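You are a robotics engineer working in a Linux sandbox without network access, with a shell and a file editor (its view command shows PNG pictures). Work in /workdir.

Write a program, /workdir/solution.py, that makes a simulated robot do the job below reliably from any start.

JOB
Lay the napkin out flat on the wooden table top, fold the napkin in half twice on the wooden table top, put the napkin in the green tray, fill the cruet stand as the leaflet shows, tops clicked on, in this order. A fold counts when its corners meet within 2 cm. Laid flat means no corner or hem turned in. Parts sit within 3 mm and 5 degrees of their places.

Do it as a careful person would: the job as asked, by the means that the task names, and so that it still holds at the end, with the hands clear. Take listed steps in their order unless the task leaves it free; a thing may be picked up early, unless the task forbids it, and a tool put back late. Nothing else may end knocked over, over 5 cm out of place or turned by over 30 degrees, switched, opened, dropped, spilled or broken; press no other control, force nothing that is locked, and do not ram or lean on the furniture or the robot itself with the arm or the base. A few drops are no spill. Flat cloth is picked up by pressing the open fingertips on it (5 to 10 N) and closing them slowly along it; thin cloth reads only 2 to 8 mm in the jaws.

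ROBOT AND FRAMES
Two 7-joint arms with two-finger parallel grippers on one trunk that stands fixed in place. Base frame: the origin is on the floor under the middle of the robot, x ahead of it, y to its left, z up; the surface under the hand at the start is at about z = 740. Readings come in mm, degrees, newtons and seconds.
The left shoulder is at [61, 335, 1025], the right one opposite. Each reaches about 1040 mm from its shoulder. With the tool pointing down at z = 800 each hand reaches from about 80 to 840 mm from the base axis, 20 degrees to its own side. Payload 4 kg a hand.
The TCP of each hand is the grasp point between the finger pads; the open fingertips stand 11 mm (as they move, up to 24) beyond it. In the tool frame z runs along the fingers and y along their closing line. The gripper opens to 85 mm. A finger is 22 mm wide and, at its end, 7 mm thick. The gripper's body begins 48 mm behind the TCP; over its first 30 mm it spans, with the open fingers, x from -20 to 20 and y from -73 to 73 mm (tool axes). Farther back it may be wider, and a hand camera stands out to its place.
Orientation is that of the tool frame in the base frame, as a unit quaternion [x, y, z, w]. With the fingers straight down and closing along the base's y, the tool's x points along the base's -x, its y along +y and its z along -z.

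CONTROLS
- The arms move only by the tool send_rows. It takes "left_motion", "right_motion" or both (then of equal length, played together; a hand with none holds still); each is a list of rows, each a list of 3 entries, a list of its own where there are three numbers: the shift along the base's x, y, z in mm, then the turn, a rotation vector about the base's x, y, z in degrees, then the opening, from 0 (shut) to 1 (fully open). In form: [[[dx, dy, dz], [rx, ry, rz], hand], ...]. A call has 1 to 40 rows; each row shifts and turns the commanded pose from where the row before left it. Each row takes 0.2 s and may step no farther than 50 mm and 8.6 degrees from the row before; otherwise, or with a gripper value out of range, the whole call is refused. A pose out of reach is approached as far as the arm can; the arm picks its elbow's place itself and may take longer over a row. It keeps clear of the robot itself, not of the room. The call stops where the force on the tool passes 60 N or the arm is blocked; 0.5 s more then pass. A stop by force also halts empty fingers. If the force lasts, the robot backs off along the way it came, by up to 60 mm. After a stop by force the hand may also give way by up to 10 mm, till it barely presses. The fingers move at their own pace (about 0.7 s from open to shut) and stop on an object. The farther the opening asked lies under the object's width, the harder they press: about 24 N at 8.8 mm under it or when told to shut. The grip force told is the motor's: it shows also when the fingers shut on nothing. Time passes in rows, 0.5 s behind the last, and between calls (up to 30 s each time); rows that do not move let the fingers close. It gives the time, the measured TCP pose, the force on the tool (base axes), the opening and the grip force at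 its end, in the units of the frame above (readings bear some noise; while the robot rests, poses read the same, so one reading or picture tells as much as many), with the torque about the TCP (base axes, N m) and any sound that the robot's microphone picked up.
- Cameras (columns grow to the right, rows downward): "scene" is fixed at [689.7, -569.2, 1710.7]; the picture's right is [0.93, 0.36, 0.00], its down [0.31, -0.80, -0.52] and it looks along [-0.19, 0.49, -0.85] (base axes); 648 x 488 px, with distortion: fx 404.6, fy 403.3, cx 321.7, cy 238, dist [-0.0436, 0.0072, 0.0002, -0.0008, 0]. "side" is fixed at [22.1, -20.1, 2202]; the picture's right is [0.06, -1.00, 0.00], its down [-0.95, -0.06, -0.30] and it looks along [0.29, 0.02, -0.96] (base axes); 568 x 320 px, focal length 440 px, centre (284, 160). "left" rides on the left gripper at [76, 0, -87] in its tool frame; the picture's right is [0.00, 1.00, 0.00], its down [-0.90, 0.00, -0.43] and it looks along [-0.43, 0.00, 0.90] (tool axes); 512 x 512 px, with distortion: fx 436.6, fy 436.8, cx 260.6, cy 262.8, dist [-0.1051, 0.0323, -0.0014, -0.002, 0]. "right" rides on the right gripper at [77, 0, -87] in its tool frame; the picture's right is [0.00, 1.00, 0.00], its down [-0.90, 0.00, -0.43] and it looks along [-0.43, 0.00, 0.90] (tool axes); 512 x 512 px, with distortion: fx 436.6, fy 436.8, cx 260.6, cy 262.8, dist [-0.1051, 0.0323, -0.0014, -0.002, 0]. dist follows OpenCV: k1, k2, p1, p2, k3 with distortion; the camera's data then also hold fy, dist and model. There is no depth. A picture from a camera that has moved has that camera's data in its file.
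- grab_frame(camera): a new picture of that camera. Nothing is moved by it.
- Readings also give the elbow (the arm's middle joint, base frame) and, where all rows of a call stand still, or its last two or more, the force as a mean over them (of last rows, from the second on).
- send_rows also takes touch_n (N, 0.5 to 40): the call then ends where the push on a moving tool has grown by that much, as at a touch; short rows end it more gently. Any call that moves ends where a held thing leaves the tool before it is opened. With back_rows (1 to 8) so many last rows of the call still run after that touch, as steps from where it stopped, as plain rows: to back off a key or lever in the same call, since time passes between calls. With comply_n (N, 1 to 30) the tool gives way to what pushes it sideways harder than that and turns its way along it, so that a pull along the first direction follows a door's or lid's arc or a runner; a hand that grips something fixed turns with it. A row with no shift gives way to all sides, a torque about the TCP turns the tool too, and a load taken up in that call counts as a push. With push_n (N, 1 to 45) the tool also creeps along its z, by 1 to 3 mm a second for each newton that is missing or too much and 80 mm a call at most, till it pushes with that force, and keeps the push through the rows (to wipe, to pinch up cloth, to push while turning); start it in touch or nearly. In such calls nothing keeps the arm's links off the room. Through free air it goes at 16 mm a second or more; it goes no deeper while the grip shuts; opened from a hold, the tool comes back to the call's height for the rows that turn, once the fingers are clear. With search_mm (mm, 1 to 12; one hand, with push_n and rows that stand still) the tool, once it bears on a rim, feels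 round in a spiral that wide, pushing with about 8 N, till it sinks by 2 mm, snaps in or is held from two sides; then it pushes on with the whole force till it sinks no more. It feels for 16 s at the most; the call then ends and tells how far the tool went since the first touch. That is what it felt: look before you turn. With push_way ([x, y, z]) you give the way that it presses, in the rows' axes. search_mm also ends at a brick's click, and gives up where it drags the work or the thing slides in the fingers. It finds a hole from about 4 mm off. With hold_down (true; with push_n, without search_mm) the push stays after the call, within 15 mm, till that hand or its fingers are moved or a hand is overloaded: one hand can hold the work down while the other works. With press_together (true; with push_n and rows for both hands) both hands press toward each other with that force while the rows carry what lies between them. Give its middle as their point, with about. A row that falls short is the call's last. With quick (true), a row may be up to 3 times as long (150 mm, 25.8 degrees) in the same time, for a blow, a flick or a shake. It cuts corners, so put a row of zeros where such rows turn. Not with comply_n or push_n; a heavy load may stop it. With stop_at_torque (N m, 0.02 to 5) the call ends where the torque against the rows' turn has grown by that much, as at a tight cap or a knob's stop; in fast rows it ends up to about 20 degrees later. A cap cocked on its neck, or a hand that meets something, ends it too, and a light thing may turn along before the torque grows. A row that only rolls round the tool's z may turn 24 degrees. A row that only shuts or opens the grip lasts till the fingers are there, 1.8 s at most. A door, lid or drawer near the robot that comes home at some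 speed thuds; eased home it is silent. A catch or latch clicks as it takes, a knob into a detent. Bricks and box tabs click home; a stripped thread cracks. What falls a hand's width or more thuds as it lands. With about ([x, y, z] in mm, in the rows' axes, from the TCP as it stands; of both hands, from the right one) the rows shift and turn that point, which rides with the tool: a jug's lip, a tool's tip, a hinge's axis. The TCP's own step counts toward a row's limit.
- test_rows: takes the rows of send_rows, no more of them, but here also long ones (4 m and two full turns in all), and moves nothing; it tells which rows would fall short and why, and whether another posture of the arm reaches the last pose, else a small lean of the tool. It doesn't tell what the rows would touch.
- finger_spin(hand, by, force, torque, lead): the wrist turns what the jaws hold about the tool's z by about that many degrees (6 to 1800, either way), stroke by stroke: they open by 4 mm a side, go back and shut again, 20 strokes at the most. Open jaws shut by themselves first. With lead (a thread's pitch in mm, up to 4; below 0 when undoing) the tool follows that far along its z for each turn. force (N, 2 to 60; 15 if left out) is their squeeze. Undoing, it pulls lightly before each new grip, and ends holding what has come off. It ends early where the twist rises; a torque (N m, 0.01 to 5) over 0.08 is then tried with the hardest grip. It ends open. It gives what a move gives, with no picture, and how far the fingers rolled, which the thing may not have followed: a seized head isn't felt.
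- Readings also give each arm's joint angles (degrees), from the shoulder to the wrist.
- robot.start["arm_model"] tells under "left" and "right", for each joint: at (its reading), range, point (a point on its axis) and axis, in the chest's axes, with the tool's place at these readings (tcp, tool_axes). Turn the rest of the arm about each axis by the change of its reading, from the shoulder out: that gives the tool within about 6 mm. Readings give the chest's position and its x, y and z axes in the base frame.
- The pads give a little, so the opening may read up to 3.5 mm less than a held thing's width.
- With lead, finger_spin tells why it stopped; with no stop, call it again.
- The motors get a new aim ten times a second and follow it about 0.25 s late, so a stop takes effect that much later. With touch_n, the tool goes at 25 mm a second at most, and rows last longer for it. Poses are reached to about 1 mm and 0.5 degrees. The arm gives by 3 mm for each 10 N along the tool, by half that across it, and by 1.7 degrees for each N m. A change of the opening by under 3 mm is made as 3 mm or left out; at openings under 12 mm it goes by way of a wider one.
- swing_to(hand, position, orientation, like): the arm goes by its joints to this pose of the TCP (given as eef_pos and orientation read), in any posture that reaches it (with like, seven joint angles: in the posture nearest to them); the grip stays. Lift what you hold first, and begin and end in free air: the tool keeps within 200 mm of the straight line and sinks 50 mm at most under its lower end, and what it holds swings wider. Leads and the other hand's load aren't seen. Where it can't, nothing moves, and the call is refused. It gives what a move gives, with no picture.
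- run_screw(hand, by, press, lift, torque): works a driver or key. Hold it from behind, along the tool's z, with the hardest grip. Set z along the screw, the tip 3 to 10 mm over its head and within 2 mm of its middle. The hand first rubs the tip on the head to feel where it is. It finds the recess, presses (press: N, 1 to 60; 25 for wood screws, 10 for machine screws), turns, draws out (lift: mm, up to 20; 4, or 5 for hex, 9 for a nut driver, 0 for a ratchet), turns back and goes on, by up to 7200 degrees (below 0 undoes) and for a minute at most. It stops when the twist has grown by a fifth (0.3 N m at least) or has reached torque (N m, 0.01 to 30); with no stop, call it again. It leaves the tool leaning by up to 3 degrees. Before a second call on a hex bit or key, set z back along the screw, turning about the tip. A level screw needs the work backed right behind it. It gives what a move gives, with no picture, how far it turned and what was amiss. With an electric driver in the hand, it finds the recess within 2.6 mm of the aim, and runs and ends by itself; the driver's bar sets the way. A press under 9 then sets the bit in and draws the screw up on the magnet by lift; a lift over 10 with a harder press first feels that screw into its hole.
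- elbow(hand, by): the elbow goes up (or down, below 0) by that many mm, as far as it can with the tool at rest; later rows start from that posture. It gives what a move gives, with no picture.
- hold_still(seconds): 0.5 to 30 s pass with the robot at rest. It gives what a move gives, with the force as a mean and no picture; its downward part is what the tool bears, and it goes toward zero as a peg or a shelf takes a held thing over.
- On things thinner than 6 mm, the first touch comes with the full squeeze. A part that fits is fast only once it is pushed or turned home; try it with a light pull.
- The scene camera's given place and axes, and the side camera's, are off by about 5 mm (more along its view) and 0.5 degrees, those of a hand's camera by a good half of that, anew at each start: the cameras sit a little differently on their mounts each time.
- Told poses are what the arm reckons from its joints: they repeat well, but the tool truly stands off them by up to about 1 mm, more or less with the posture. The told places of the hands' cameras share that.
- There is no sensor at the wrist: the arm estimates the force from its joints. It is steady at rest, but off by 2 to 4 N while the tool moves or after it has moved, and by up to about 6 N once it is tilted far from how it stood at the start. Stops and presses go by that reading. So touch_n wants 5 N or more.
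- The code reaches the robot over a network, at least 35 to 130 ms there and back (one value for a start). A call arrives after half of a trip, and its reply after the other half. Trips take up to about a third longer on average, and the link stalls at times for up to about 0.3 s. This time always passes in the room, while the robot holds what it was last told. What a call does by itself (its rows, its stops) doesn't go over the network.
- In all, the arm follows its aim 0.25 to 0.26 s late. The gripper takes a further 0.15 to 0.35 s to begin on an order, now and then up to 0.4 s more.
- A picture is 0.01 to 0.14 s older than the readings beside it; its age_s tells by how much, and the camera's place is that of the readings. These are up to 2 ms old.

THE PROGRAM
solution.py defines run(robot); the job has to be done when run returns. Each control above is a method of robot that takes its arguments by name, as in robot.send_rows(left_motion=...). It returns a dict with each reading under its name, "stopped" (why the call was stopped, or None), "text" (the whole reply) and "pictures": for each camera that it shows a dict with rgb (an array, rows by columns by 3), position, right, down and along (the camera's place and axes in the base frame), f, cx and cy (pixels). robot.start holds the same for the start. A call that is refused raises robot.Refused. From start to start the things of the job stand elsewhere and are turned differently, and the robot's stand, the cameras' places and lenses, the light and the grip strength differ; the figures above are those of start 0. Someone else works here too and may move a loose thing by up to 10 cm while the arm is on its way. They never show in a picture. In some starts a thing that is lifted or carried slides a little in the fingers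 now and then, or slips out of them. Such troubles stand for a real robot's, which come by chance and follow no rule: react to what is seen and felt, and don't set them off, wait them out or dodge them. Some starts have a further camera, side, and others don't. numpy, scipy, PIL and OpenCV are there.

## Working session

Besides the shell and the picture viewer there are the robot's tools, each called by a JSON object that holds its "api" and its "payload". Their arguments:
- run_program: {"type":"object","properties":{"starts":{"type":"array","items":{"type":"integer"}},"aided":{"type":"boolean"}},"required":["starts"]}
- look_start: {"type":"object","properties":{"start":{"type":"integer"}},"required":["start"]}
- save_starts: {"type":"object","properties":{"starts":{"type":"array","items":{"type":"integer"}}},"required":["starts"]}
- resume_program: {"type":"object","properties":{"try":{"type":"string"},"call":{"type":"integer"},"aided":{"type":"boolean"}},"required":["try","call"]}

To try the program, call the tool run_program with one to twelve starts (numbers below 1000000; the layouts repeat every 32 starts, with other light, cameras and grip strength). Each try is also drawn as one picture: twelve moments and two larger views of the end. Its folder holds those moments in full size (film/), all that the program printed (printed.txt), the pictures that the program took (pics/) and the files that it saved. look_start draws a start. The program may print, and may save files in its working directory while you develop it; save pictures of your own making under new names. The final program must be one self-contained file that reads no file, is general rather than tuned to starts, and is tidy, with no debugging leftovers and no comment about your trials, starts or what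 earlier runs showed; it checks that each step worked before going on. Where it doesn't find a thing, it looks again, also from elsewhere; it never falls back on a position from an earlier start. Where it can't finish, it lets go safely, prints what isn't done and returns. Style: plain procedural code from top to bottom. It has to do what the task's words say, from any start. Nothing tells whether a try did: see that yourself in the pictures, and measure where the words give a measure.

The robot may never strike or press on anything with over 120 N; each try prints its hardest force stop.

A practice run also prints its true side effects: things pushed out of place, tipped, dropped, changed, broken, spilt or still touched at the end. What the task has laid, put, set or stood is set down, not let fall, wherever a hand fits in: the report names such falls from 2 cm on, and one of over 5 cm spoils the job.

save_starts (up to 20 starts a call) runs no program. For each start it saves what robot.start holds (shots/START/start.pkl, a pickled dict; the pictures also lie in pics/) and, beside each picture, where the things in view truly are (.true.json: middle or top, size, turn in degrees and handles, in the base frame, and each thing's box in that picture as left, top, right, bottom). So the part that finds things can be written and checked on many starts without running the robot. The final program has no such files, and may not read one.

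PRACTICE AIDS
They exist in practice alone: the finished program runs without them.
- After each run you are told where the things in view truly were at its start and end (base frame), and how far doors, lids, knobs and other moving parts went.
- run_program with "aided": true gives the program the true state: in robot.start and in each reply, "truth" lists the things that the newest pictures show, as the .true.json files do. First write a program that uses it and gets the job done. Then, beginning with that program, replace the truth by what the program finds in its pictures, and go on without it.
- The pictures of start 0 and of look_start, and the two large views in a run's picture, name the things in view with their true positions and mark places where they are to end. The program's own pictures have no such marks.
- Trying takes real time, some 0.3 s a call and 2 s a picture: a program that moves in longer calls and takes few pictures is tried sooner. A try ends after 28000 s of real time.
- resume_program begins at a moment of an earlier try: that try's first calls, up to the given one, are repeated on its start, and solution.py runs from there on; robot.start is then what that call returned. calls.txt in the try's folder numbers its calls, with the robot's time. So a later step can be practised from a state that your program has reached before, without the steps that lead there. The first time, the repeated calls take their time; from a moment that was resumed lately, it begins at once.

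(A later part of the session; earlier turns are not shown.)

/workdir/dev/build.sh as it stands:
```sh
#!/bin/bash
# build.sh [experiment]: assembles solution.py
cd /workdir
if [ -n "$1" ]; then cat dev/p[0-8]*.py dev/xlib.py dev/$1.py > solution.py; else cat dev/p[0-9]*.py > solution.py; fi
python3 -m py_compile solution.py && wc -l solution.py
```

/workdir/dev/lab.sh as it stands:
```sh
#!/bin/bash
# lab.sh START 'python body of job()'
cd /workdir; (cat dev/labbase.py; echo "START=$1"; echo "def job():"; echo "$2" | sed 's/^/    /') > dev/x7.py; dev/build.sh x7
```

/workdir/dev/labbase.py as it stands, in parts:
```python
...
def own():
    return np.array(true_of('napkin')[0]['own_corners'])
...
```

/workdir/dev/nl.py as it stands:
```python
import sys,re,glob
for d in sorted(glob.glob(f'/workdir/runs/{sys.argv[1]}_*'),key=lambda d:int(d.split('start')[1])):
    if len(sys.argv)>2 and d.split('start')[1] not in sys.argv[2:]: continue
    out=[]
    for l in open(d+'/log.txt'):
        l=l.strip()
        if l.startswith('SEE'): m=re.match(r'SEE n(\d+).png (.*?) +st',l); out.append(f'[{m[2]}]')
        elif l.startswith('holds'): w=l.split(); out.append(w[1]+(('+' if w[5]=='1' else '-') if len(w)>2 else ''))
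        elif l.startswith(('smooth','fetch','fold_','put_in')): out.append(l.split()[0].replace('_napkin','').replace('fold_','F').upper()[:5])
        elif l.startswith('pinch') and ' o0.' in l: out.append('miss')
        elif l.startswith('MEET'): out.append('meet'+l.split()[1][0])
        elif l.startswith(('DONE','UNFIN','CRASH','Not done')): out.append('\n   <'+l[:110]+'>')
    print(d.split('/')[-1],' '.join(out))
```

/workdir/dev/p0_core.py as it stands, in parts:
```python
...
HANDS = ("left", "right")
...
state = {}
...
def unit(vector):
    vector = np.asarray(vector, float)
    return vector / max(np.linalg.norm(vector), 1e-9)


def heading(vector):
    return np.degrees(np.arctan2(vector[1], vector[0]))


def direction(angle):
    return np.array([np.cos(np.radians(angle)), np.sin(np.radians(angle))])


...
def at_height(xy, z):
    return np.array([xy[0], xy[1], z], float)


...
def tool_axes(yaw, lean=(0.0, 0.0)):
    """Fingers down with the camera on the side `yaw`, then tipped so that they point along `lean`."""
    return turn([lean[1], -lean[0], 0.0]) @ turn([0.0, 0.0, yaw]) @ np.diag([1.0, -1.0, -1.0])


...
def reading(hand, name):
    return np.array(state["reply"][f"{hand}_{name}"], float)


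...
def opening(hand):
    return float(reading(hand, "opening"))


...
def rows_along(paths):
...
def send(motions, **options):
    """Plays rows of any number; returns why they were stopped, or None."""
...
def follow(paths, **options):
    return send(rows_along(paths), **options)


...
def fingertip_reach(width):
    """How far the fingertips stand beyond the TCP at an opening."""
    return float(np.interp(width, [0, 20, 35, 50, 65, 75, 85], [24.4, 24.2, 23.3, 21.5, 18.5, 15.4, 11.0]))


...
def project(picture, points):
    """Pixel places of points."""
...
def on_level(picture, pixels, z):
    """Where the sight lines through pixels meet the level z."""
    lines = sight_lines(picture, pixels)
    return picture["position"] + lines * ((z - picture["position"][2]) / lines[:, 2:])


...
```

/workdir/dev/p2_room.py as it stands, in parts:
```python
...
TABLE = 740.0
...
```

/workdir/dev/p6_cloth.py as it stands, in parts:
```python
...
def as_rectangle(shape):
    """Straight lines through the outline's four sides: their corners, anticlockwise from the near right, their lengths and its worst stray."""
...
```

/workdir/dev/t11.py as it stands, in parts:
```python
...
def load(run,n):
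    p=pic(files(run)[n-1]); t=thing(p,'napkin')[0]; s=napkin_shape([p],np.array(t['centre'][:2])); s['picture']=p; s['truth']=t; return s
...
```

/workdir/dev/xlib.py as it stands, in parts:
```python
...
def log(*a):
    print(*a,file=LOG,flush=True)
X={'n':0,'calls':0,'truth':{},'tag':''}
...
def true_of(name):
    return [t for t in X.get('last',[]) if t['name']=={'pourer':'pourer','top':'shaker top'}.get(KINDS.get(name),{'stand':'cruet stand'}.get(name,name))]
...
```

```bash
cd /workdir; cat dev/p5_parts.py
```

```text
# ---------------------------------------------------------------- handling the parts

# The leaflet, seen from above: oil, cheese, chili and vinegar stand anticlockwise in the wells.
WELLS = {"oil cruet": 0, "cheese shaker": 1, "chili shaker": 2, "vinegar cruet": 3}
CAPS = {"first pourer": "oil cruet", "second pourer": "vinegar cruet", "first top": "cheese shaker", "second top": "chili shaker"}
# Where the fingers cross a part's axis, how far their tips pass it, and how deep the part goes into its place.
GRIP = {"cruet": (56.0, 10.0), "shaker": (46.0, 10.0), "pourer": (9.0, 7.0), "top": (8.0, 5.5)}
SINKS = {"cruet": 21.0, "shaker": 21.0, "pourer": 10.0, "top": 10.0}
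# The least score at which a part counts as seen in its place.
SEATED = {"cruet": 0.38, "shaker": 0.4, "pourer": 0.33, "top": 0.7}


def seat_of(name):
    """Where the foot of a part belongs."""
    if name in CAPS:
        return seat_of(CAPS[name]) + UP * (height_of(CAPS[name]) - SINKS[KINDS[name]])
    stand = state["stand"]
    well = stand["foot"][:2] + direction(stand["yaw"] + 45 + 90 * WELLS[name]) * WELL_SPACING / np.sqrt(2)
    return at_height(well, stand["foot"][2] + STAND[2] - SINKS[KINDS[name]])


def tilt_of(axis):
    return np.degrees(np.arccos(np.clip(axis[2], -1, 1)))


def ways_to_take(axis, to_set_upright):
    """Orientations of the hand that close squarely on a part, with how awkward each is."""
    toward, tilt = heading(axis), tilt_of(axis)
    if tilt < 45:
        tipped = turn(unit(np.cross(UP, axis)) * tilt)
        return [(abs(pitch) / 2, tipped @ tool_axes(yaw, direction(yaw) * pitch))
                for yaw in range(0, 360, 15) for pitch in (0, 10, -10, 20, -20, 30, -30)]
    if to_set_upright:
        return [((tilt - lean) / 15, tool_axes(yaw, -direction(toward) * lean))
                for yaw in (toward, toward + 180) for lean in (0, 15, 30, 45, 60) if tilt - lean < 100]
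    return [(abs(pitch) / 6 + abs(roll) / 2, turn(axis * roll) @ tool_axes(yaw, direction(yaw) * pitch))
            for yaw in (toward, toward + 180) for pitch in (0, 15, -15, 30, -30) for roll in (0, 8, -8, 16, -16)]


def as_held(name, part, point, axes):
    """A part in the frame of the hand that has closed on it, with balls that cover it."""
    foot, axis = (part["foot"] - point) @ axes * [1, 0, 1], unit(part["axis"] @ axes * [1, 0, 1])
    load = [(*(foot + axis * along), radius) for radius, low, high in SHAPES[KINDS[name]]
            for along in np.linspace(low + min(radius, high - low) / 2, high - 3, 4)]
    return {"name": name, "foot": foot, "axis": axis, "load": np.array(load)}


def pose_to_put(held, foot, yaw, lying=False):
    """The hand's pose that has the held part's foot at a point, upright or lying."""
    pitch = np.degrees(np.arctan2(held["axis"][0], -held["axis"][2]))
    axes = tool_axes(yaw, direction(yaw) * (pitch - lying * np.copysign(90, pitch)))
    return foot - axes @ held["foot"], axes


def yaws_to_seat(held):
    """The yaws at which the hand has room to set the held part in its place, the best first."""
    name, plans = held["name"], []
    for yaw in range(0, 360, 15):
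        point, axes = pose_to_put(held, seat_of(name), yaw)
        poses = [(point + UP * up, axes) for up in (0, 30, 70)]
        if all(comfortable("right", *pose) for pose in poses):
            room = hand_room(poses, 2 * radius_of(name) + 12, [name, CAPS.get(name)])
            plans += [(abs(wrap(yaw - bearing("right", point))) / 40 - min(room, 12), yaw)] * (room > 0)
    return [yaw for _, yaw in sorted(plans)]


def plan_grasps(name, part, to_set_upright):
    """Poses and openings that take a part, those with the most room about first."""
    along, past = GRIP[KINDS[name]]
    width = 2 * radius_of(name)
    to_turn_up = to_set_upright and tilt_of(part["axis"]) > 45
    plans = []
    for awkward, axes in ways_to_take(part["axis"], to_set_upright):
        point = part["foot"] + part["axis"] * along + axes[:, 2] * (past - fingertip_reach(width))
        if not comfortable("right", point, axes) or to_turn_up and len(yaws_to_seat(as_held(name, part, point, axes))) < 2:
            continue
        swing = abs(wrap(yaw_and_lean(axes)[0] - bearing("right", point)))
        options = []
        for spare in (22, 11):
            lift = max(2.0 - min(floor_room(point, axes, width), floor_room(point, axes, width + spare)), 0)
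            poses = [eased("right", point + UP * (lift + up), axes) for up in (0, 20, 50, 100)]
            room = hand_room(poses, width + spare, [name])
            if room > (2 if to_turn_up else -3) and lift < 9:
                options.append((awkward + swing / 40 + 1.5 * lift - min(room, 10) - spare / 4, poses[0], width + spare))
        plans += sorted(options, key=lambda plan: plan[0])[:1]
    return [plan[1:] for plan in sorted(plans, key=lambda plan: plan[0])]


def take(name, to_set_upright):
    """Closes the hand on a part and lifts it a little. Returns how it sits in the hand, or None if it is not to be had."""
    part = state[name]
    top = max(part["foot"][2], (part["foot"] + part["axis"] * height_of(name))[2]) + radius_of(name) * np.hypot(*part["axis"][:2])
    for (point, axes), width in plan_grasps(name, part, to_set_upright)[:6]:
        state["grip"]["right"] = width
        above = eased("right", at_height(point, max(top + 36, point[2] + 25)), axes)
        if not travel("right", *above) and in_reach(path_to({"right": (point, axes)})):
            break
    else:
        return None
    if move("right", point + UP * 14, axes, speed=10) or move("right", point, axes, speed=5, touch_n=9):
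        if position("right")[2] > point[2] + 3:
            raise Lost
    set_grip(["right"], [0])
    if not -(11 if KINDS[name] == "pourer" else 4.5) < opening("right") - 2 * radius_of(name) < 2.5:
        raise Lost
    held = state["held"] = as_held(name, part, position("right"), orientation("right"))
    carry_on(shift(["right"], UP * 18, 8))
    return held


def carry_on(stopped):
    """Ends the carrying of a thing that is no longer in the hand, or has run into something."""
    if stopped or opening("right") < 12:
        raise Lost


def let_go(held):
    del state["held"]
    set_grip(["right"], [2 * radius_of(held["name"]) + 12])
    withdraw("right", 55)


def put_down(held, point, axes):
    """Sets the held part down with the hand at a pose; False if the arm cannot get there."""
    name = held["name"]
    stopped = travel("right", point + UP * 18, axes, 35, [name], held["load"])
    if stopped == OUT_OF_REACH:
        return False
    carry_on(stopped)
    move("right", point - UP * 7, speed=4, touch_n=6)
    point, axes = position("right"), orientation("right")
    state[name] = {"foot": point + axes @ held["foot"], "axis": axes @ held["axis"]}
    let_go(held)
    return True


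def set_aside(held, clear_of_work=None):
    """Puts the held part down in a free place: a bottle upright if the grip allows it, else as it was taken."""
    name = held["name"]
    lying = tilt_of(state[name]["axis"]) > 45 and (name in CAPS or held["axis"][2] > -0.8)
    radius = height_of(name) / 2 + 8 if lying else radius_of(name)
    for spot in free_spots(middle_of(name), radius, [name], clear_of_work and clear_of_work + radius)[:400:4]:
        for yaw in yaw_and_lean(orientation("right"))[0] + np.array([0, 45, -45, 90, -90]):
            axis = pose_to_put(held, spot, yaw, lying)[1] @ held["axis"]
            pose = pose_to_put(held, spot + lying * (UP * radius_of(name) - axis * height_of(name) / 2), yaw, lying)
            if comfortable("right", *pose) and hand_room([pose], 2 * radius_of(name) + 12, [name]) > 5 and put_down(held, *pose):
                return
    raise Unfinished(f"there is no free place for the {name}")


def lay_ready(held):
    """Lays the held part where, and the way round that, the hand can take it to set it upright."""
    name = held["name"]
    for spot in free_spots(state["board"]["foot"] + [-20, 230, 0], height_of(name) / 2 + 8, [name])[:600:20]:
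        for toward in sorted(range(-180, 180, 20), key=lambda toward: abs(wrap(toward - bearing("right", spot) + 100))):
            axis = at_height(direction(toward), 0)
            part = {"foot": spot + UP * radius_of(name) - axis * height_of(name) / 2, "axis": axis}
            pose = pose_to_put(held, part["foot"], toward + 180 * (held["axis"][0] < 0), lying=True)
            if comfortable("right", *pose) and len(plan_grasps(name, part, True)) > 1 and put_down(held, *pose):
                return
    set_aside(held)
    raise Unfinished(f"there is no room to set the {name} upright")


def pick_up(name, to_set_upright):
    """Takes a loose part; one that lies badly for being set upright is first laid ready."""
    for _ in range(3):
        if name not in state:
            survey([name])
        plans = plan_grasps(name, state[name], False)
        locate(name, yaw_and_lean(plans[0][0][1])[0] if plans else bearing("right", middle_of(name)))
        held = take(name, to_set_upright)
        if held:
            return held
        held = to_set_upright and tilt_of(state[name]["axis"]) > 45 and take(name, False)
        if not held:
            break
        lay_ready(held)
    raise Unfinished(f"the hand cannot get at the {name}")


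def foot_height(held):
    return (position("right") + orientation("right") @ held["foot"])[2]


def hover_over_seat(held, offset):
    """Brings the held part just over its place. Returns the hand's yaw there, or None."""
    name = held["name"]
    for yaw in yaws_to_seat(held)[:6]:
        entry = seat_of(name) + offset + UP * SINKS[KINDS[name]]
        stopped = travel("right", *pose_to_put(held, entry + UP * 28, yaw), 30, [name], held["load"])
        if stopped != OUT_OF_REACH:
            carry_on(stopped)
            if in_reach(path_to({"right": pose_to_put(held, seat_of(name), yaw)})):
                carry_on(move("right", *pose_to_put(held, entry + UP * 8, yaw), speed=10))
                return yaw
    return None


def fit_in(held):
    """Lowers the held part into its well or onto its bottle; it lets go only when the part is in."""
    name = held["name"]
    sinks = SINKS[KINDS[name]]
    for attempt in range(3):
        locate_stand((yaws_to_seat(held) + [0])[0], [name], held["load"])
        seat, offset = seat_of(name), at_height(direction(180 * attempt) * 2.5 * (attempt > 0), 0)
        yaw = hover_over_seat(held, offset)
        if yaw is None:
            break
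        move("right", *pose_to_put(held, seat + offset - UP * 5, yaw), speed=4, touch_n=7)
        if foot_height(held) > seat[2] + 0.2 * sinks and opening("right") > 12:
            set_grip(["right"], [state["grip"]["right"]] * 5, push_n=10, search_mm=5, push_way=[0, 0, -1])
        carry_on(None)
        if -4 < foot_height(held) - seat[2] < 0.28 * sinks:
            return let_go(held)
        carry_on(shift(["right"], UP * 40, 10))
    raise Lost


def press_home(name):
    """Presses a pourer or top with the fingertips until it clicks."""
    seat, clicks = seat_of(name), state["clicks"]
    point = seat + UP * (SHAPES[KINDS[name]][0][2] + fingertip_reach(14))
    options = [eased("right", point, tool_axes(yaw))[1] for yaw in bearing("right", seat) + np.arange(-90, 91, 15)]
    options.sort(key=lambda axes: -hand_room([(point, axes)], 14, [name, CAPS[name]]))
    state["grip"]["right"] = 14.0
    if all(travel("right", point + UP * 40, axes) for axes in options):
        raise Unfinished(f"the hand cannot get at the {name} to press it on")
    move("right", point + UP * 8, speed=10)
    move("right", point - UP * 5, speed=4, touch_n=6)
    for force in (25, 35, 44):
        if state["clicks"] == clicks and abs(position("right")[2] - point[2]) < 16:
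            set_grip(["right"], [14] * 6, push_n=force)
    withdraw("right", 55)


def recover():
    """After a miss or a slip: sets down what the hand still has, lifts it and looks over the table anew."""
    if "held" in state and abs(opening("right") - 2 * radius_of(state["held"]["name"])) < 10:
        try:
            set_aside(state["held"])
        except (Lost, Unfinished):
            shift(["right"], UP * (TABLE + 20 - position("right")[2]), 5, touch_n=6)
    state.pop("held", None)
    set_grip(["right"], [min(max(opening("right") + 12, 50), FULL_OPENING)])
    withdraw("right", 60, 15)
    state["reply"] = state["robot"].hold_still(seconds=1.5)
    survey()


def persist(step, *arguments):
    for _ in range(5):
        try:
            return step(*arguments)
        except Lost:
            recover()
    raise Unfinished(f"{step.__name__.replace('_', ' ')} failed again and again")


def sits_in_place(name):
    """Whether any of a few looks from outside the stand shows the part in its place."""
    seat, kind = seat_of(name), KINDS[name]
    feet = seat + np.mgrid[-4:5, -4:5, :1].reshape(3, -1).T
    for swing in (0, 60, -60):
        picture = look_closely(seat + UP * MIDDLE[kind], heading(seat - state["stand"]["foot"]) + swing)
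        match, in_view = part_match(picture, name, feet, np.tile(UP, (len(feet), 1)), 1.0)
        if (match * (in_view > 0.5)).max() > SEATED[kind]:
            return True
    return False


def note_placed(name):
    state["placed"].append(name)
    state[name] = {"foot": seat_of(name), "axis": UP}


def mount(name):
    """Puts a part in its place. A bottle has to be seen there, and a pourer or top has to be heard to click."""
    held = pick_up(name, True)
    clicks = state["clicks"]
    fit_in(held)
    note_placed(name)
    for _ in range(3):
        if name in CAPS and state["clicks"] == clicks:
            press_home(name)
        locate_stand(yaw_and_lean(orientation("right"))[0])
        if name in CAPS and state["clicks"] > clicks:
            return
        if not sits_in_place(name):
            state["placed"].remove(name)
            del state[name]
            survey()
            if name in state or name in CAPS:
                raise Lost
            note_placed(name)
        if name not in CAPS:
            return
    raise Unfinished(f"the {name} did not click on")


def in_work_area(name):
    part = state[name]
    ends = np.array([part["foot"], part["foot"] + part["axis"] * height_of(name)])
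    return outside_work_area(ends[:, :2]).min() < radius_of(name) + (45 if ends[:, 2].max() > TABLE + 60 else 12)


def park_part(name):
    if name in state and in_work_area(name):
        set_aside(pick_up(name, False), 50)


def stand_is_parked():
    stand = state["stand"]
    corners = stand["foot"][:2] + direction(stand["yaw"] + 45 + np.arange(4) * 90).T * STAND[0] / np.sqrt(2)
    level = board_distance(stand["foot"][:2]) < -25 or board_distance(corners).min() > 2 and board_distance(stand["foot"][:2]) > 68
    return level and outside_work_area(corners).min() > 5 and 355 < distance(stand["foot"], SHOULDER["right"]) < 560


def park_stand():
    """Takes the stand by two opposite wells and sets it level, clear of the work area."""
    for _ in range(3):
        point = state["stand"]["foot"] + UP * 31
        poses = [eased("right", point, tool_axes(state["stand"]["yaw"] + 45 + 90 * quarter)) for quarter in range(4)]
        poses = [pose for pose in poses if comfortable("right", *pose)]
        axes = max(poses, key=lambda pose: min(hand_room([pose], FULL_OPENING, ["stand"]), 12)
                   - abs(wrap(yaw_and_lean(pose[1])[0] - bearing("right", point))) / 40)[1]
        state["grip"]["right"] = FULL_OPENING
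        locate_stand(yaw_and_lean(axes)[0])
        if stand_is_parked():
            return
        stand = state["stand"]
        yaw = stand["yaw"] + 45 + 90 * round((yaw_and_lean(axes)[0] - stand["yaw"] - 45) / 90)
        point, axes = eased("right", stand["foot"] + UP * 31, tool_axes(yaw))
        point = at_height(point - 20 * axes[:, 2], point[2])
        if travel("right", point + UP * 35, axes):
            raise Lost
        move("right", point + UP * 12, speed=10)
        move("right", point, speed=5, touch_n=8)
        if position("right")[2] > point[2] + 4:
            raise Lost
        set_grip(["right"], [0])
        if abs(opening("right") - 50.5) > 4:
            raise Lost
        hold = position("right")[2] - stand["foot"][2]
        load = np.array([(x, y, hold - 16, 15) for x in range(-80, 81, 16) for y in range(-80, 81, 16) if abs(x) + abs(y) <= 80], float)
        carry_on(shift(["right"], UP * 16, 8))
        for spot in free_spots(stand["foot"], 94, ["stand"], 105)[:200:20]:
            if travel("right", spot + UP * (hold + 16), axes, 20, ["stand"], load) != OUT_OF_REACH:
                break
        shift(["right"], UP * (TABLE + hold - 8 - position("right")[2]), 4, touch_n=6)
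        stand["foot"] = position("right") - UP * hold
        set_grip(["right"], [62])
        withdraw("right", 50)
    raise Unfinished("the stand could not be set aside")


def fill_stand():
    """The leaflet's order: cruets, shakers, pourers, tops."""
    rest("left")
    survey()
    persist(park_stand)
    for name in KINDS:
        if name in CAPS and CAPS[name] not in state["placed"]:
            print(f"Not done: mounting the {name} (its bottle is not in the stand)")
        else:
            attempt(f"mounting the {name}", persist, mount, name)
```

```bash
cd /workdir; python3 dev/nl.py 063 209 210 219 192 197 | cut -c1-900; cat dev/story.py dev/crops.py; python3 - <<'E'
import json,glob
f=sorted(glob.glob('runs/063_start209/x*see*.json'))[-1]
print([t for t in json.load(open(f))['truth'] if t['name']=='napkin'])
E
```

```text
063_start192 
   <DONE first_look t15 real 33> [0.32] [0.38] 
   <DONE clear_work_area t103 real 219> [0.38] CC+ [0.94] SMOOT [0.95] SMOOT [0.96] CC+ miss [0.96] SMOOT CC- [0.95] SMOOT [0.98] 
   <UNFINISHED do_napkin time cap>
063_start197 
   <DONE first_look t14 real 30> [0.37] 
   <DONE clear_work_area t65 real 129> [0.37] Ca+ [0.92] SMOOT [0.92] CC+ [0.96] FFIRS 
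   <UNFINISHED do_napkin the napkin could not be folded neatly and put in the tray>
063_start209 
   <DONE first_look t15 real 30> [0.34] [0.34] [0.34] [0.34] 
   <DONE clear_work_area t151 real 308> [0.34] CC+ [0.8] CC+ [0.89] SMOOT [0.95] SMOOT CC+ miss [0.91] SMOOT [0.97] 
   <UNFINISHED do_napkin time cap>
063_start210 
   <DONE first_look t14 real 31> [0.38] [0.46] [0.46] [0.48] 
   <DONE clear_work_area t147 real 306> [0.49] aa+ [0.52] CC+ [0.73] CC- [0.94] SMOOT [0.97] 
   <UNFINISHED do_napkin time cap>
063_start219 
   <DONE first_look t15 real 34> [0.27] [0.4] [0.52] [0.52] 
   <DONE clear_work_area t118 real 249> [0.52] aC+ [0.6] Ca- [0.7] aC+ miss [0.73] CC+ miss [0.82] SMOOT [0.86] SMOOT 
   <UNFINISHED do_napkin time cap>
import sys,glob,cv2,numpy as np,os
# story.py RUN SCALE START[:from[:to]] ... [h]
run,scale=sys.argv[1],float(sys.argv[2]); H='h' in sys.argv; rows=[]
for a in sys.argv[3:]:
    if a=='h': continue
    p=a.split(':'); F=sorted(glob.glob(f'/workdir/runs/{run}_start{p[0]}/n*.png')); F=F[int(p[1]) if len(p)>1 else 0:int(p[2]) if len(p)>2 else None]
    row=[]; hs=[]
    for f in F:
        im=cv2.imread(f); cv2.putText(im,p[0]+' '+f[-8:-4],(4,16),0,0.55,(0,255,255),2); row.append(im)
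        h=f[:-8]+'h'+f[-7:]; hs.append(cv2.imread(h) if os.path.exists(h) else im*0)
    rows.append(row)
    if H: rows.append(hs)
n=max(map(len,rows)); im=np.vstack([np.hstack(r+[r[0]*0]*(n-len(r))) for r in rows]); cv2.imwrite('/workdir/view/a.png',cv2.resize(im,None,fx=scale,fy=scale,interpolation=cv2.INTER_AREA))
# crops.py RUN COLS SCALE HALF_MM corner(s) n n n ...
import sys; sys.path.insert(0,'/workdir/dev')
exec(open('/workdir/dev/v.py').read())
run,cols,size,half,ks=sys.argv[1],int(sys.argv[2]),int(sys.argv[3]),float(sys.argv[4]),[int(c) for c in sys.argv[5]]; ims=[]; C=None
for n in sys.argv[6:]:
    f=glob.glob(f'/workdir/runs/{run}/x{int(n):03d}*.png')[0]; p=raw(f); p={k:np.array(v) if isinstance(v,list) and k!='truth' else v for k,v in p.items()}
    t=[t for t in p['truth'] if t['name']=='napkin']; C=np.array(t[0]['own_corners']) if t else C; c=C[ks].mean(0)
    h=max(int(half*p['f']/np.linalg.norm(c-p['position'])),8); im=crop(p,c,h,size/2/h if 0 else max(1,round(size/2/h)),[(C,(255,0,0))],1.5)
    im=cv2.resize(im,(size,size)); cv2.putText(im,f.split('/')[-1][:-4],(4,16),0,0.55,(0,255,255),2); ims.append(im)
ims+=[ims[0]*0]*(-len(ims)%cols); cv2.imwrite('/workdir/view/a.png',np.vstack([np.hstack(ims[i:i+cols]) for i in range(0,len(ims),cols)]))
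[{'name': 'napkin', 'centre': [453.0, -133.0, 742.0], 'corners': [[279.0, -1.0, 742.0], [329.0, -307.0, 747.0], [621.0, -264.0, 741.0], [589.0, 28.0, 742.0]], 'top_z': 755.0, 'own_corners': [[589.0, 28.0, 742.0], [621.0, -264.0, 741.0], [329.0, -307.0, 747.0], [279.0, -1.0, 742.0]], 'lies_open': 0.97}]
```

```bash
cd /workdir; python3 dev/story.py 063 0.95 209:-2 210:-2 192:-2 h; python3 - <<'E'
import cv2,numpy as np
im=cv2.imread('/workdir/view/a.png'); h=im.shape[0]//3
cv2.imwrite('/workdir/view/a.png',np.vstack([np.hstack([im[i*h:(i+1)*h][:h//2, im.shape[1]//2:] for i in range(3)]),np.hstack([im[i*h:(i+1)*h][h//2:, im.shape[1]//2:] for i in range(3)])]))
E
```

```text
(no output)
```

View /workdir/view/a.png

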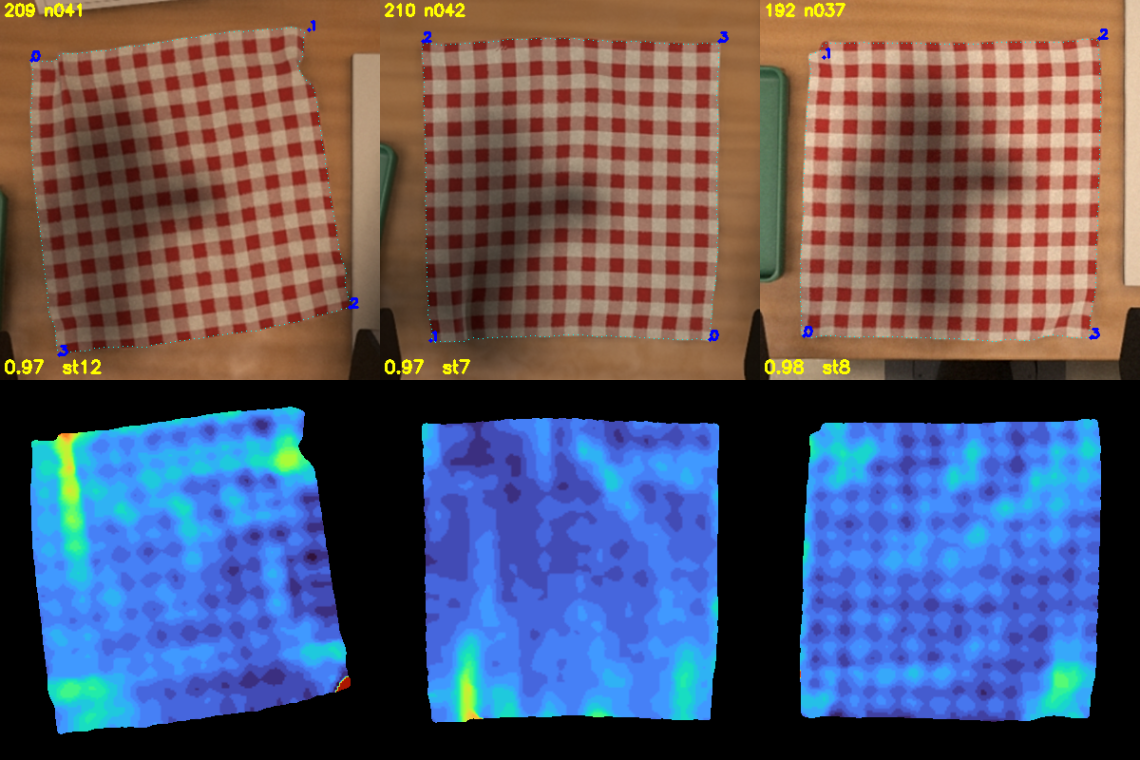

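```bash
cd /workdir; grep -n -v '^    ' runs/063_start194/log.txt | sed -n 1,200p | grep -A30 -n 'DONE clear' | cut -c1-220 | head -60; sed -n 110,150p runs/063_start194/calls.txt | cut -c1-100 | tr '\n' ';' | cut -c1-2500; python3 dev/story.py 063 0.8 194:-5 h
```

```text
17:29:DONE clear_work_area t86 real 164
18-30:  SEE n010.png 0.35  st46 sides [205. 233. 143. 186.] z [ 1. 48.  1.  1.] top 788.0 mid [ 406. -139.]
19-31:  corners 0.38/0.96(11):2@4 hems 5
20-32:  holds None
21-33:fetch_napkin {} c75 t94
22-34:  corners 0.38/0.96(11):2@4 hems 5
23-38:  pinch 44 l yaw -48 lean 0 o2.1
24-39:  laid [ 235. -101.] [ 605. -101.] span 0 l o2.1 err 1
25-40:  SEE n012.png 0.31  st55 sides [141. 193. 335. 146.] z [1. 3. 4. 2.] top 782.0 mid [ 443. -129.]
26-41:  corners 0.36/1.05(00):0@4 hems 2
27-42:  holds None
28-43:fetch_napkin {} c92 t130
29-44:  corners 0.36/1.05(00):0@4 hems 2
30-48:  pinch 44 l yaw -150 lean 0 o2.9
31-49:  laid [ 235. -101.] [ 605. -101.] span 0 l o2.9 err 1
32-50:  SEE n014.png 0.38  st23 sides [274. 173. 340. 100.] z [8. 1. 1. 1.] top 775.0 mid [ 433. -102.]
33-51:  corners 0.99/0.81(11):2@2 -0.77/0.40(00):1@30 0.71/-0.24(11):2@87 hems 6
34-52:  holds CC span 234 way -1 angle 166 final False worth [0.99, 0.4]
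35-53:spread {} c109 t169
36-57:  pinch 44 l yaw 66 lean 0 o2.9 r yaw 87 lean 0 o2.5
37-59:  laid [ 635. -101.] [ 257. -101.] span 210 l o2.5 err 1 r o2.1 err 1
38-60:  TIP pre x017 l2 out 2 x -18 z24 o2.5 | r1 out 8 x -20 z15 o2.1 |
39-61:  TIP combed x019 l2 out 11 x -19 z1 o2.5 | r1 out 22 x -15 z7 o2.1 |
40-62:  SEE n021.png 0.89  st23 sides [302. 314. 300. 283.] z [ 1.  1. 10.  1.] top 760.0 mid [ 375. -102.]
41-63:smooth {}  c137 t216
42-66:  SEE n024.png 0.92  st22 sides [316. 312. 301. 293.] z [ 1.  1. 10.  1.] top 757.0 mid [ 373. -104.]
43-67:smooth {}  c154 t239
44-70:  SEE n027.png 0.94  st22 sides [310. 308. 299. 313.] z [1. 1. 4. 1.] top 754.0 mid [ 373. -103.]
45-71:smooth {}  c171 t259
46-72:  corners 0.90/0.39(00):1@20 0.96/1.05(00):0@1 0.34/0.38(10):3@31 hems 55
47-73:  holds CC span 225 way 1 angle -4 final False worth [1.05, 0.9]
110 170.1 s test_rows;111 174.7 s send_rows;112 177.0 s send_rows;113 179.0 s send_rows;114 186.1 s send_rows;115 187.1 s send_rows;116 190.6 s send_rows;117 192.0 s send_rows;118 194.3 s send_rows;119 200.5 s send_rows;120 200.5 s grab_frame;121 200.6 s grab_frame;122 203.8 s send_rows;123 203.8 s grab_frame;124 203.9 s grab_frame;125 205.4 s send_rows;126 207.6 s send_rows;127 207.6 s test_rows;128 210.1 s send_rows;129 210.2 s test_rows;130 213.1 s send_rows;131 213.1 s grab_frame;132 213.3 s test_rows;133 214.5 s send_rows;134 214.5 s grab_frame;135 214.8 s test_rows;136 216.1 s send_rows;137 216.2 s grab_frame;138 216.9 s test_rows;139 222.6 s send_rows;140 224.4 s send_rows;141 225.7 s send_rows;142 227.2 s send_rows;143 228.2 s send_rows;144 228.2 s test_rows;145 230.5 s send_rows;146 230.6 s test_rows;147 235.9 s send_rows;148 236.0 s grab_frame;149 236.2 s test_rows;150 237.4 s send_rows;
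```

View /workdir/view/a.png

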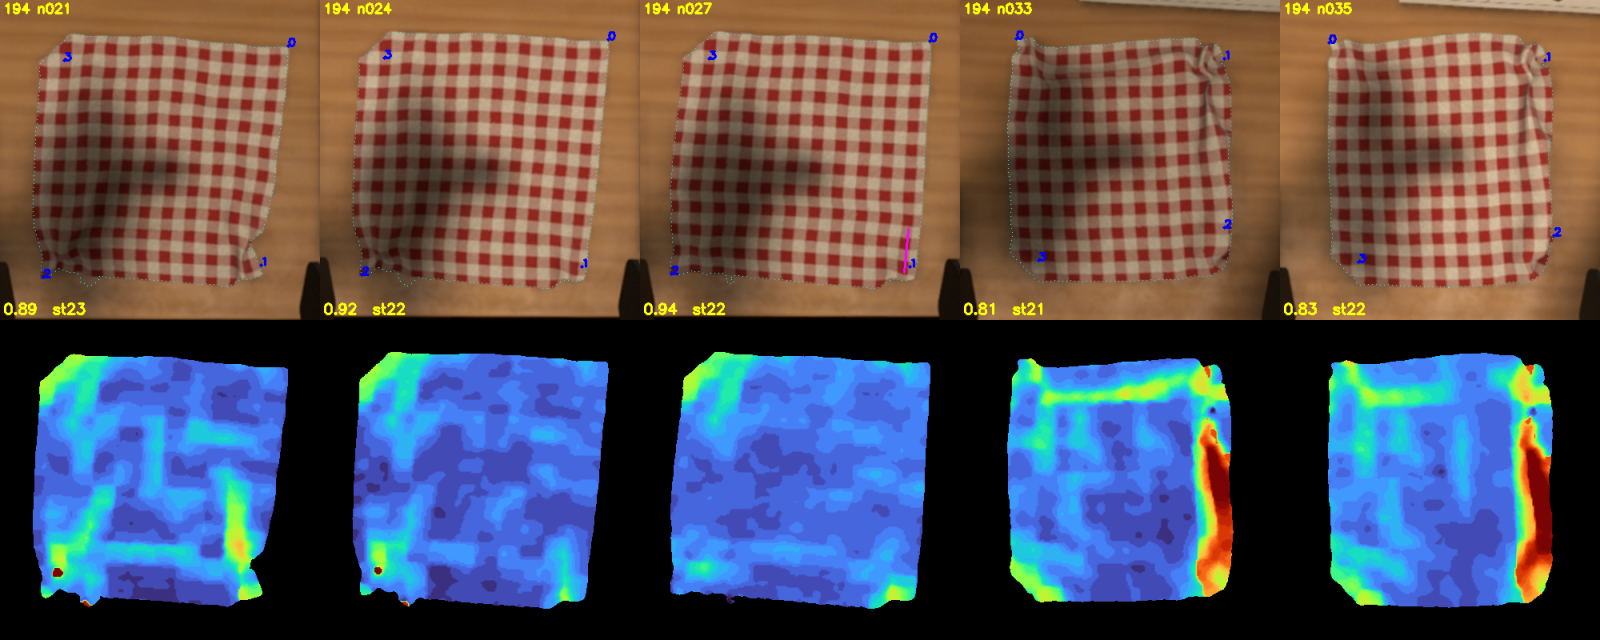

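```bash
cd /workdir; cat >> dev/labbase.py <<'E'

def corner_geo(S,k):
    c=as_rectangle(S)[0]; d=unit(c[k]-c[k-2]); L=S['outline'][np.linalg.norm(S['outline']-c[k],axis=1)<70]
    L=on_level(S['picture'],project(S['picture'],np.c_[L,0*L[:,0]+741]),748)[:,:2]
    n=L[np.abs((L-c[k])@direction(heading(d)+90))<12]; return c[k],d,c[k]+d*((n-c[k])@d).max()
def rolled(pivot,yaw,d,roll,w,z=0):
    A=tool_axes(yaw,d*roll); o=A[:,1]*np.sign(A[:2,1]@d)
    return at_height(pivot,TABLE+z)+o*(w/2+7)-A[:,2]*fingertip_reach(w),A
def rel(tag,k,ref,d,cams=('left',)):
    for c in cams: X['tag']=tag+'-'+c; state['robot'].grab_frame(camera=c)
    if not true_of('napkin'): return log('  REL',tag,'unseen')
    t=own()[k]; log('  REL',tag,X['file'][:4],f"out {(t[:2]-ref)@d:.0f} side {(t[:2]-ref)@direction(heading(d)+90):.0f} z {t[2]-740:.0f} top {true_of('napkin')[0]['top_z']-740:.0f}",[opening(h) for h in HANDS],reading(cams[0] if cams[0] in HANDS else 'left','contact_force').round(),f"c{X['calls']}")
def timed(hand,poses,widths,**o):
    m=rows_along({hand:poses})
    for r,w in zip(m[hand+'_motion'],widths): r[2]=float(w)/85
    state['grip'][hand]=float(widths[-1]); return send(m,**o)
E
dev/lab.sh 194 'S=see_napkin(work_middle()-[80,0]); c,d,h=corner_geo(S,2); log(c,d,h); yaw=heading(d)-90; R=lambda t:rel(t,3,h,d)
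p=h-d*49
come_over({"left":rolled(p,yaw,d,0,58)},58,30); move("left",*rolled(p,yaw,d,0,58,6),speed=10); set_grip(["left"],[58]*6,push_n=5); R("on")
z=position("left")[2]-rolled(p,yaw,d,0,58)[0][2]; log("z",z)
W=[52,46,41,37,37]; timed("left",[rolled(p,yaw,d,0,w,z) for w in W],W); R("closed")
for a in (24,48): timed("left",[rolled(p,yaw,d,r,37,z) for r in np.linspace(a-24,a,7)[1:]],[37]*6); R(f"roll{a}")
timed("left",[rolled(p-d*3*i,yaw,d,48-3*i,37,z) for i in range(1,7)],[37]*6); R("back30")
W=[44,52,60,60]; timed("left",[rolled(p-d*(18+3*i),yaw,d,30,w,z) for i,w in enumerate(W,1)],W); R("opened")
timed("left",[rolled(p-d*30,yaw,d,r,60,z) for r in np.linspace(30,0,7)[1:]],[60]*6); R("down")
shift(["left"],UP*60,20); R("off"); see_napkin(work_middle()-[80,0])'
```

```text
2255 solution.py
```

{"api": "resume_program", "payload": {"try": "063_start194", "call": 171, "aided": true}}

```text
start 194: the program ran to its end; ended at 283 s after 26 calls; force stops 0; side effects: none; picture: runs/065_start194/film.png
truly, at the start (base frame, mm): napkin middle [413.0, -123.0, 754.0], its own corners [[389.0, -79.0, 741.0], [451.0, -65.0, 788.0], [554.0, -161.0, 741.0], [339.0, -196.0, 741.0]], 35% lying open; wooden table top top [585.0, -285.0, 740.0], turned -90.0 degrees; napkin tray top [331.0, 219.0, 745.0], turned -90.0 degrees; cruet stand middle [308.0, -381.0, 761.0], turned 28.0 degrees; oil cruet middle [475.0, -260.0, 794.0], turned 125.0 degrees; vinegar cruet middle [566.0, -471.0, 802.0], turned -141.0 degrees; cheese shaker middle [482.0, -365.0, 784.0], turned 81.0 degrees; chili shaker middle [475.0, -497.0, 784.0], turned 147.0 degrees; pourer middle [262.0, -571.0, 753.0], turned -100.0 degrees; pourer middle [379.0, -608.0, 753.0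], turned 142.0 degrees; shaker top middle [454.0, -619.0, 748.0], turned 133.0 degrees; shaker top middle [585.0, -613.0, 748.0], turned -24.0 degrees; white serving board middle [425.0, -425.0, 744.0], turned -90.0 degrees; green tray middle [331.0, 219.0, 751.0], turned -90.0 degrees; cruet leaflet middle [756.0, -263.0, 873.0], turned -93.0 degrees
truly, at the end (base frame, mm): napkin middle [370.0, -105.0, 742.0], its own corners [[520.0, -266.0, 741.0], [238.0, -241.0, 741.0], [229.0, 57.0, 744.0], [489.0, -5.0, 745.0]], 92% lying open; wooden table top top [585.0, -285.0, 740.0], turned -90.0 degrees; napkin tray top [331.0, 219.0, 745.0], turned -90.0 degrees; cruet stand middle [305.0, -718.0, 753.0], turned 27.0 degrees; oil cruet middle [562.0, -390.0, 802.0], turned 124.0 degrees; vinegar cruet middle [566.0, -471.0, 802.0], turned -141.0 degrees; cheese shaker middle [473.0, -390.0, 784.0], turned 80.0 degrees; chili shaker middle [475.0, -497.0, 784.0], turned 147.0 degrees; pourer middle [262.0, -571.0, 753.0], turned -100.0 degrees; pourer middle [379.0, -608.0, 753.0], turned 142.0 degrees; shaker top middle [454.0, -619.0, 748.0], turned 133.0 degrees; shaker top middle [585.0, -613.0, 748.0], turned -24.0 degrees; white serving board middle [425.0, -425.0, 744.0], turned -90.0 degrees; cruet leaflet middle [756.0, -263.0, 873.0], turned -93.0 degrees
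  SEE n001.png 0.94  st22 sides [311. 308. 298. 313.] z [1. 1. 4. 1.] top 754.0 mid [ 372. -103.]
[531.6  39.7] [0.7 0.7] [510.9  21.5]
  REL on x002 out -17 side 0 z 1 top 14 [58.7, 84.7] [-1.  2.  4.] c8
z 0.0
  REL closed x003 out -24 side 0 z 1 top 16 [37.2, 84.7] [1. 1. 3.] c10
  REL roll24 x004 out -22 side 0 z 3 top 24 [37.2, 84.7] [1. 0. 1.] c12
  REL roll48 x005 out -16 side 3 z 1 top 14 [36.9, 84.7] [0. 4. 1.] c14
  REL back30 x006 out -34 side 2 z 1 top 16 [36.9, 84.7] [-1.  1.  2.] c16
  REL opened x007 out -45 side -1 z 1 top 18 [59.7, 84.7] [0. 2. 1.] c18
  REL down x008 out -46 side -0 z 1 top 18 [60.0, 84.7] [-1. -1.  1.] c20
  REL off x009 out -34 side -5 z 5 top 14 [60.0, 84.7] [-1.  0. -3.] c22
  SEE n010.png 0.92  st25 sides [315. 301. 288. 315.] z [1. 1. 4. 5.] top 754.0 mid [ 371. -105.]
DONE job t283 real 79
```

```bash
cd /workdir; python3 dev/crops.py 065_start194 4 380 55 3 2 3 4 5 6 7 8 9
```

```text
(no output)
```

View /workdir/view/a.png

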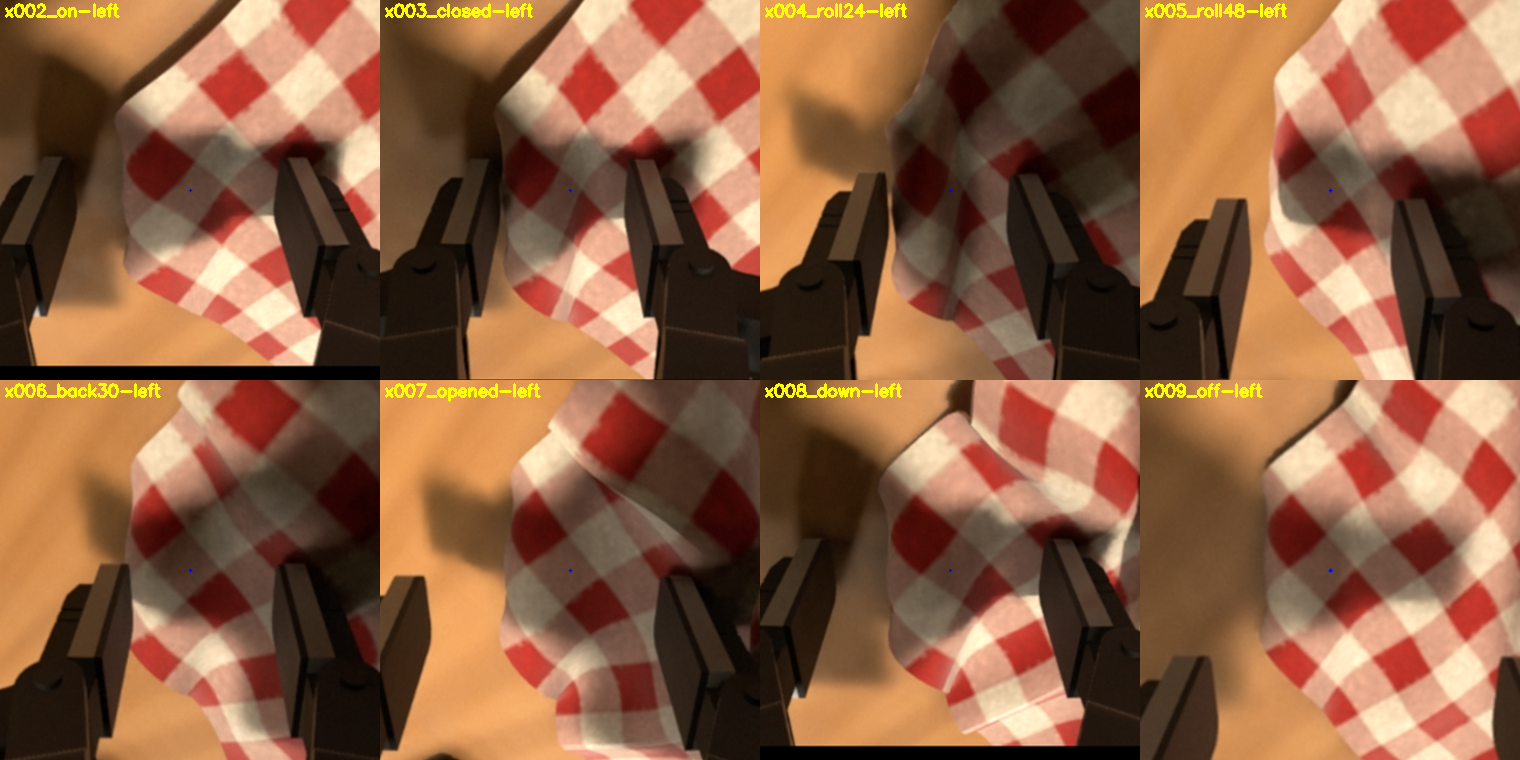

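```bash
cd /workdir; cat >> dev/labbase.py <<'E'
def nose(p,z,yaw,d,lean,w):
    "pose with the outer finger's inner tip edge at p, z above the table; fingers point inward by lean"
    A=tool_axes(yaw,-d*lean); o=A[:,1]*np.sign(A[:2,1]@d)
    return at_height(p,TABLE+z)-o*w/2-A[:,2]*fingertip_reach(w),A
def path(hand,f,pts,step=5):
    P=np.array(pts,float); out=[]
    for a,b in zip(P,P[1:]):
        n=int(np.linalg.norm(b-a)/step)+1; out+=[f(*(a+(b-a)*i/n)) for i in range(1,n+1)]
    return follow({hand:out})
E
dev/lab.sh 194 'S=see_napkin(work_middle()-[80,0]); c,d,h=corner_geo(S,2); log(c,d,h); yaw=heading(d)-90; R=lambda t:rel(t,3,h,d)
f=lambda s,z,lean=50:nose(h+d*s,z,yaw,d,lean,60)
come_over({"left":f(15,6)},60,30); move("left",*f(15,7),speed=8); R("near")
path("left",f,[(15,7),(12,6),(-10,6)],3); R("in")
path("left",f,[(-10,6),(-14,16),(-19,25)],3); R("up25")
path("left",f,[(-19,25),(-28,37)],3); R("up37")
path("left",f,[(-28,37),(-38,48)],3); R("up48")
path("left",f,[(-38,48),(-38,75)],4); R("free")
shift(["left"],UP*30,20); see_napkin(work_middle()-[80,0])'
```

```text
2263 solution.py
```

{"api": "resume_program", "payload": {"try": "063_start194", "call": 171, "aided": true}}

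```text
start 194: the program ran to its end; ended at 281 s after 22 calls; force stops 0; side effects: none; picture: runs/066_start194/film.png
truly, at the start (base frame, mm): napkin middle [413.0, -123.0, 754.0], its own corners [[389.0, -79.0, 741.0], [451.0, -65.0, 788.0], [554.0, -161.0, 741.0], [339.0, -196.0, 741.0]], 35% lying open; wooden table top top [585.0, -285.0, 740.0], turned -90.0 degrees; napkin tray top [331.0, 219.0, 745.0], turned -90.0 degrees; cruet stand middle [308.0, -381.0, 761.0], turned 28.0 degrees; oil cruet middle [475.0, -260.0, 794.0], turned 125.0 degrees; vinegar cruet middle [566.0, -471.0, 802.0], turned -141.0 degrees; cheese shaker middle [482.0, -365.0, 784.0], turned 81.0 degrees; chili shaker middle [475.0, -497.0, 784.0], turned 147.0 degrees; pourer middle [262.0, -571.0, 753.0], turned -100.0 degrees; pourer middle [379.0, -608.0, 753.0], turned 142.0 degrees; shaker top middle [454.0, -619.0, 748.0], turned 133.0 degrees; shaker top middle [585.0, -613.0, 748.0], turned -24.0 degrees; white serving board middle [425.0, -425.0, 744.0], turned -90.0 degrees; green tray middle [331.0, 219.0, 751.0], turned -90.0 degrees; cruet leaflet middle [756.0, -263.0, 873.0], turned -93.0 degrees
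truly, at the end (base frame, mm): napkin middle [371.0, -104.0, 742.0], its own corners [[520.0, -266.0, 741.0], [238.0, -241.0, 741.0], [229.0, 57.0, 744.0], [497.0, 12.0, 741.0]], 94% lying open; wooden table top top [585.0, -285.0, 740.0], turned -90.0 degrees; napkin tray top [331.0, 219.0, 745.0], turned -90.0 degrees; cruet stand middle [305.0, -718.0, 753.0], turned 27.0 degrees; oil cruet middle [562.0, -390.0, 802.0], turned 124.0 degrees; vinegar cruet middle [566.0, -471.0, 802.0], turned -141.0 degrees; cheese shaker middle [473.0, -390.0, 784.0], turned 80.0 degrees; chili shaker middle [475.0, -497.0, 784.0], turned 147.0 degrees; pourer middle [262.0, -571.0, 753.0], turned -100.0 degrees; pourer middle [379.0, -608.0, 753.0], turned 142.0 degrees; shaker top middle [454.0, -619.0, 748.0], turned 133.0 degrees; shaker top middle [585.0, -613.0, 748.0], turned -24.0 degrees; white serving board middle [425.0, -425.0, 744.0], turned -90.0 degrees; cruet leaflet middle [756.0, -263.0, 873.0], turned -93.0 degrees
  SEE n001.png 0.94  st22 sides [310. 308. 298. 312.] z [1. 1. 4. 1.] top 754.0 mid [ 372. -103.]
[531.7  39.9] [0.7 0.7] [510.9  21.5]
  REL near x002 out -17 side -0 z 1 top 14 [60.4, 84.7] [-1. -1. -1.] c7
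  REL in x003 out -27 side 1 z 1 top 17 [60.4, 84.7] [-1. -0. -2.] c9
  REL up25 x004 out -24 side -1 z 8 top 29 [60.4, 84.7] [-1. -2. -3.] c11
  REL up37 x005 out -17 side 2 z 1 top 14 [60.4, 84.7] [-0.  1. -3.] c13
  REL up48 x006 out -17 side 2 z 1 top 14 [60.4, 84.7] [-0. -1. -2.] c15
  REL free x007 out -17 side 2 z 1 top 14 [60.4, 84.7] [-1.  0. -3.] c17
  SEE n008.png 0.94  st23 sides [310. 308. 298. 312.] z [1. 1. 4. 1.] top 754.0 mid [ 372. -103.]
DONE job t281 real 51
```

```bash
cd /workdir; python3 dev/crops.py 066_start194 3 400 60 3 2 3 4 5 6 7
```

```text
(no output)
```

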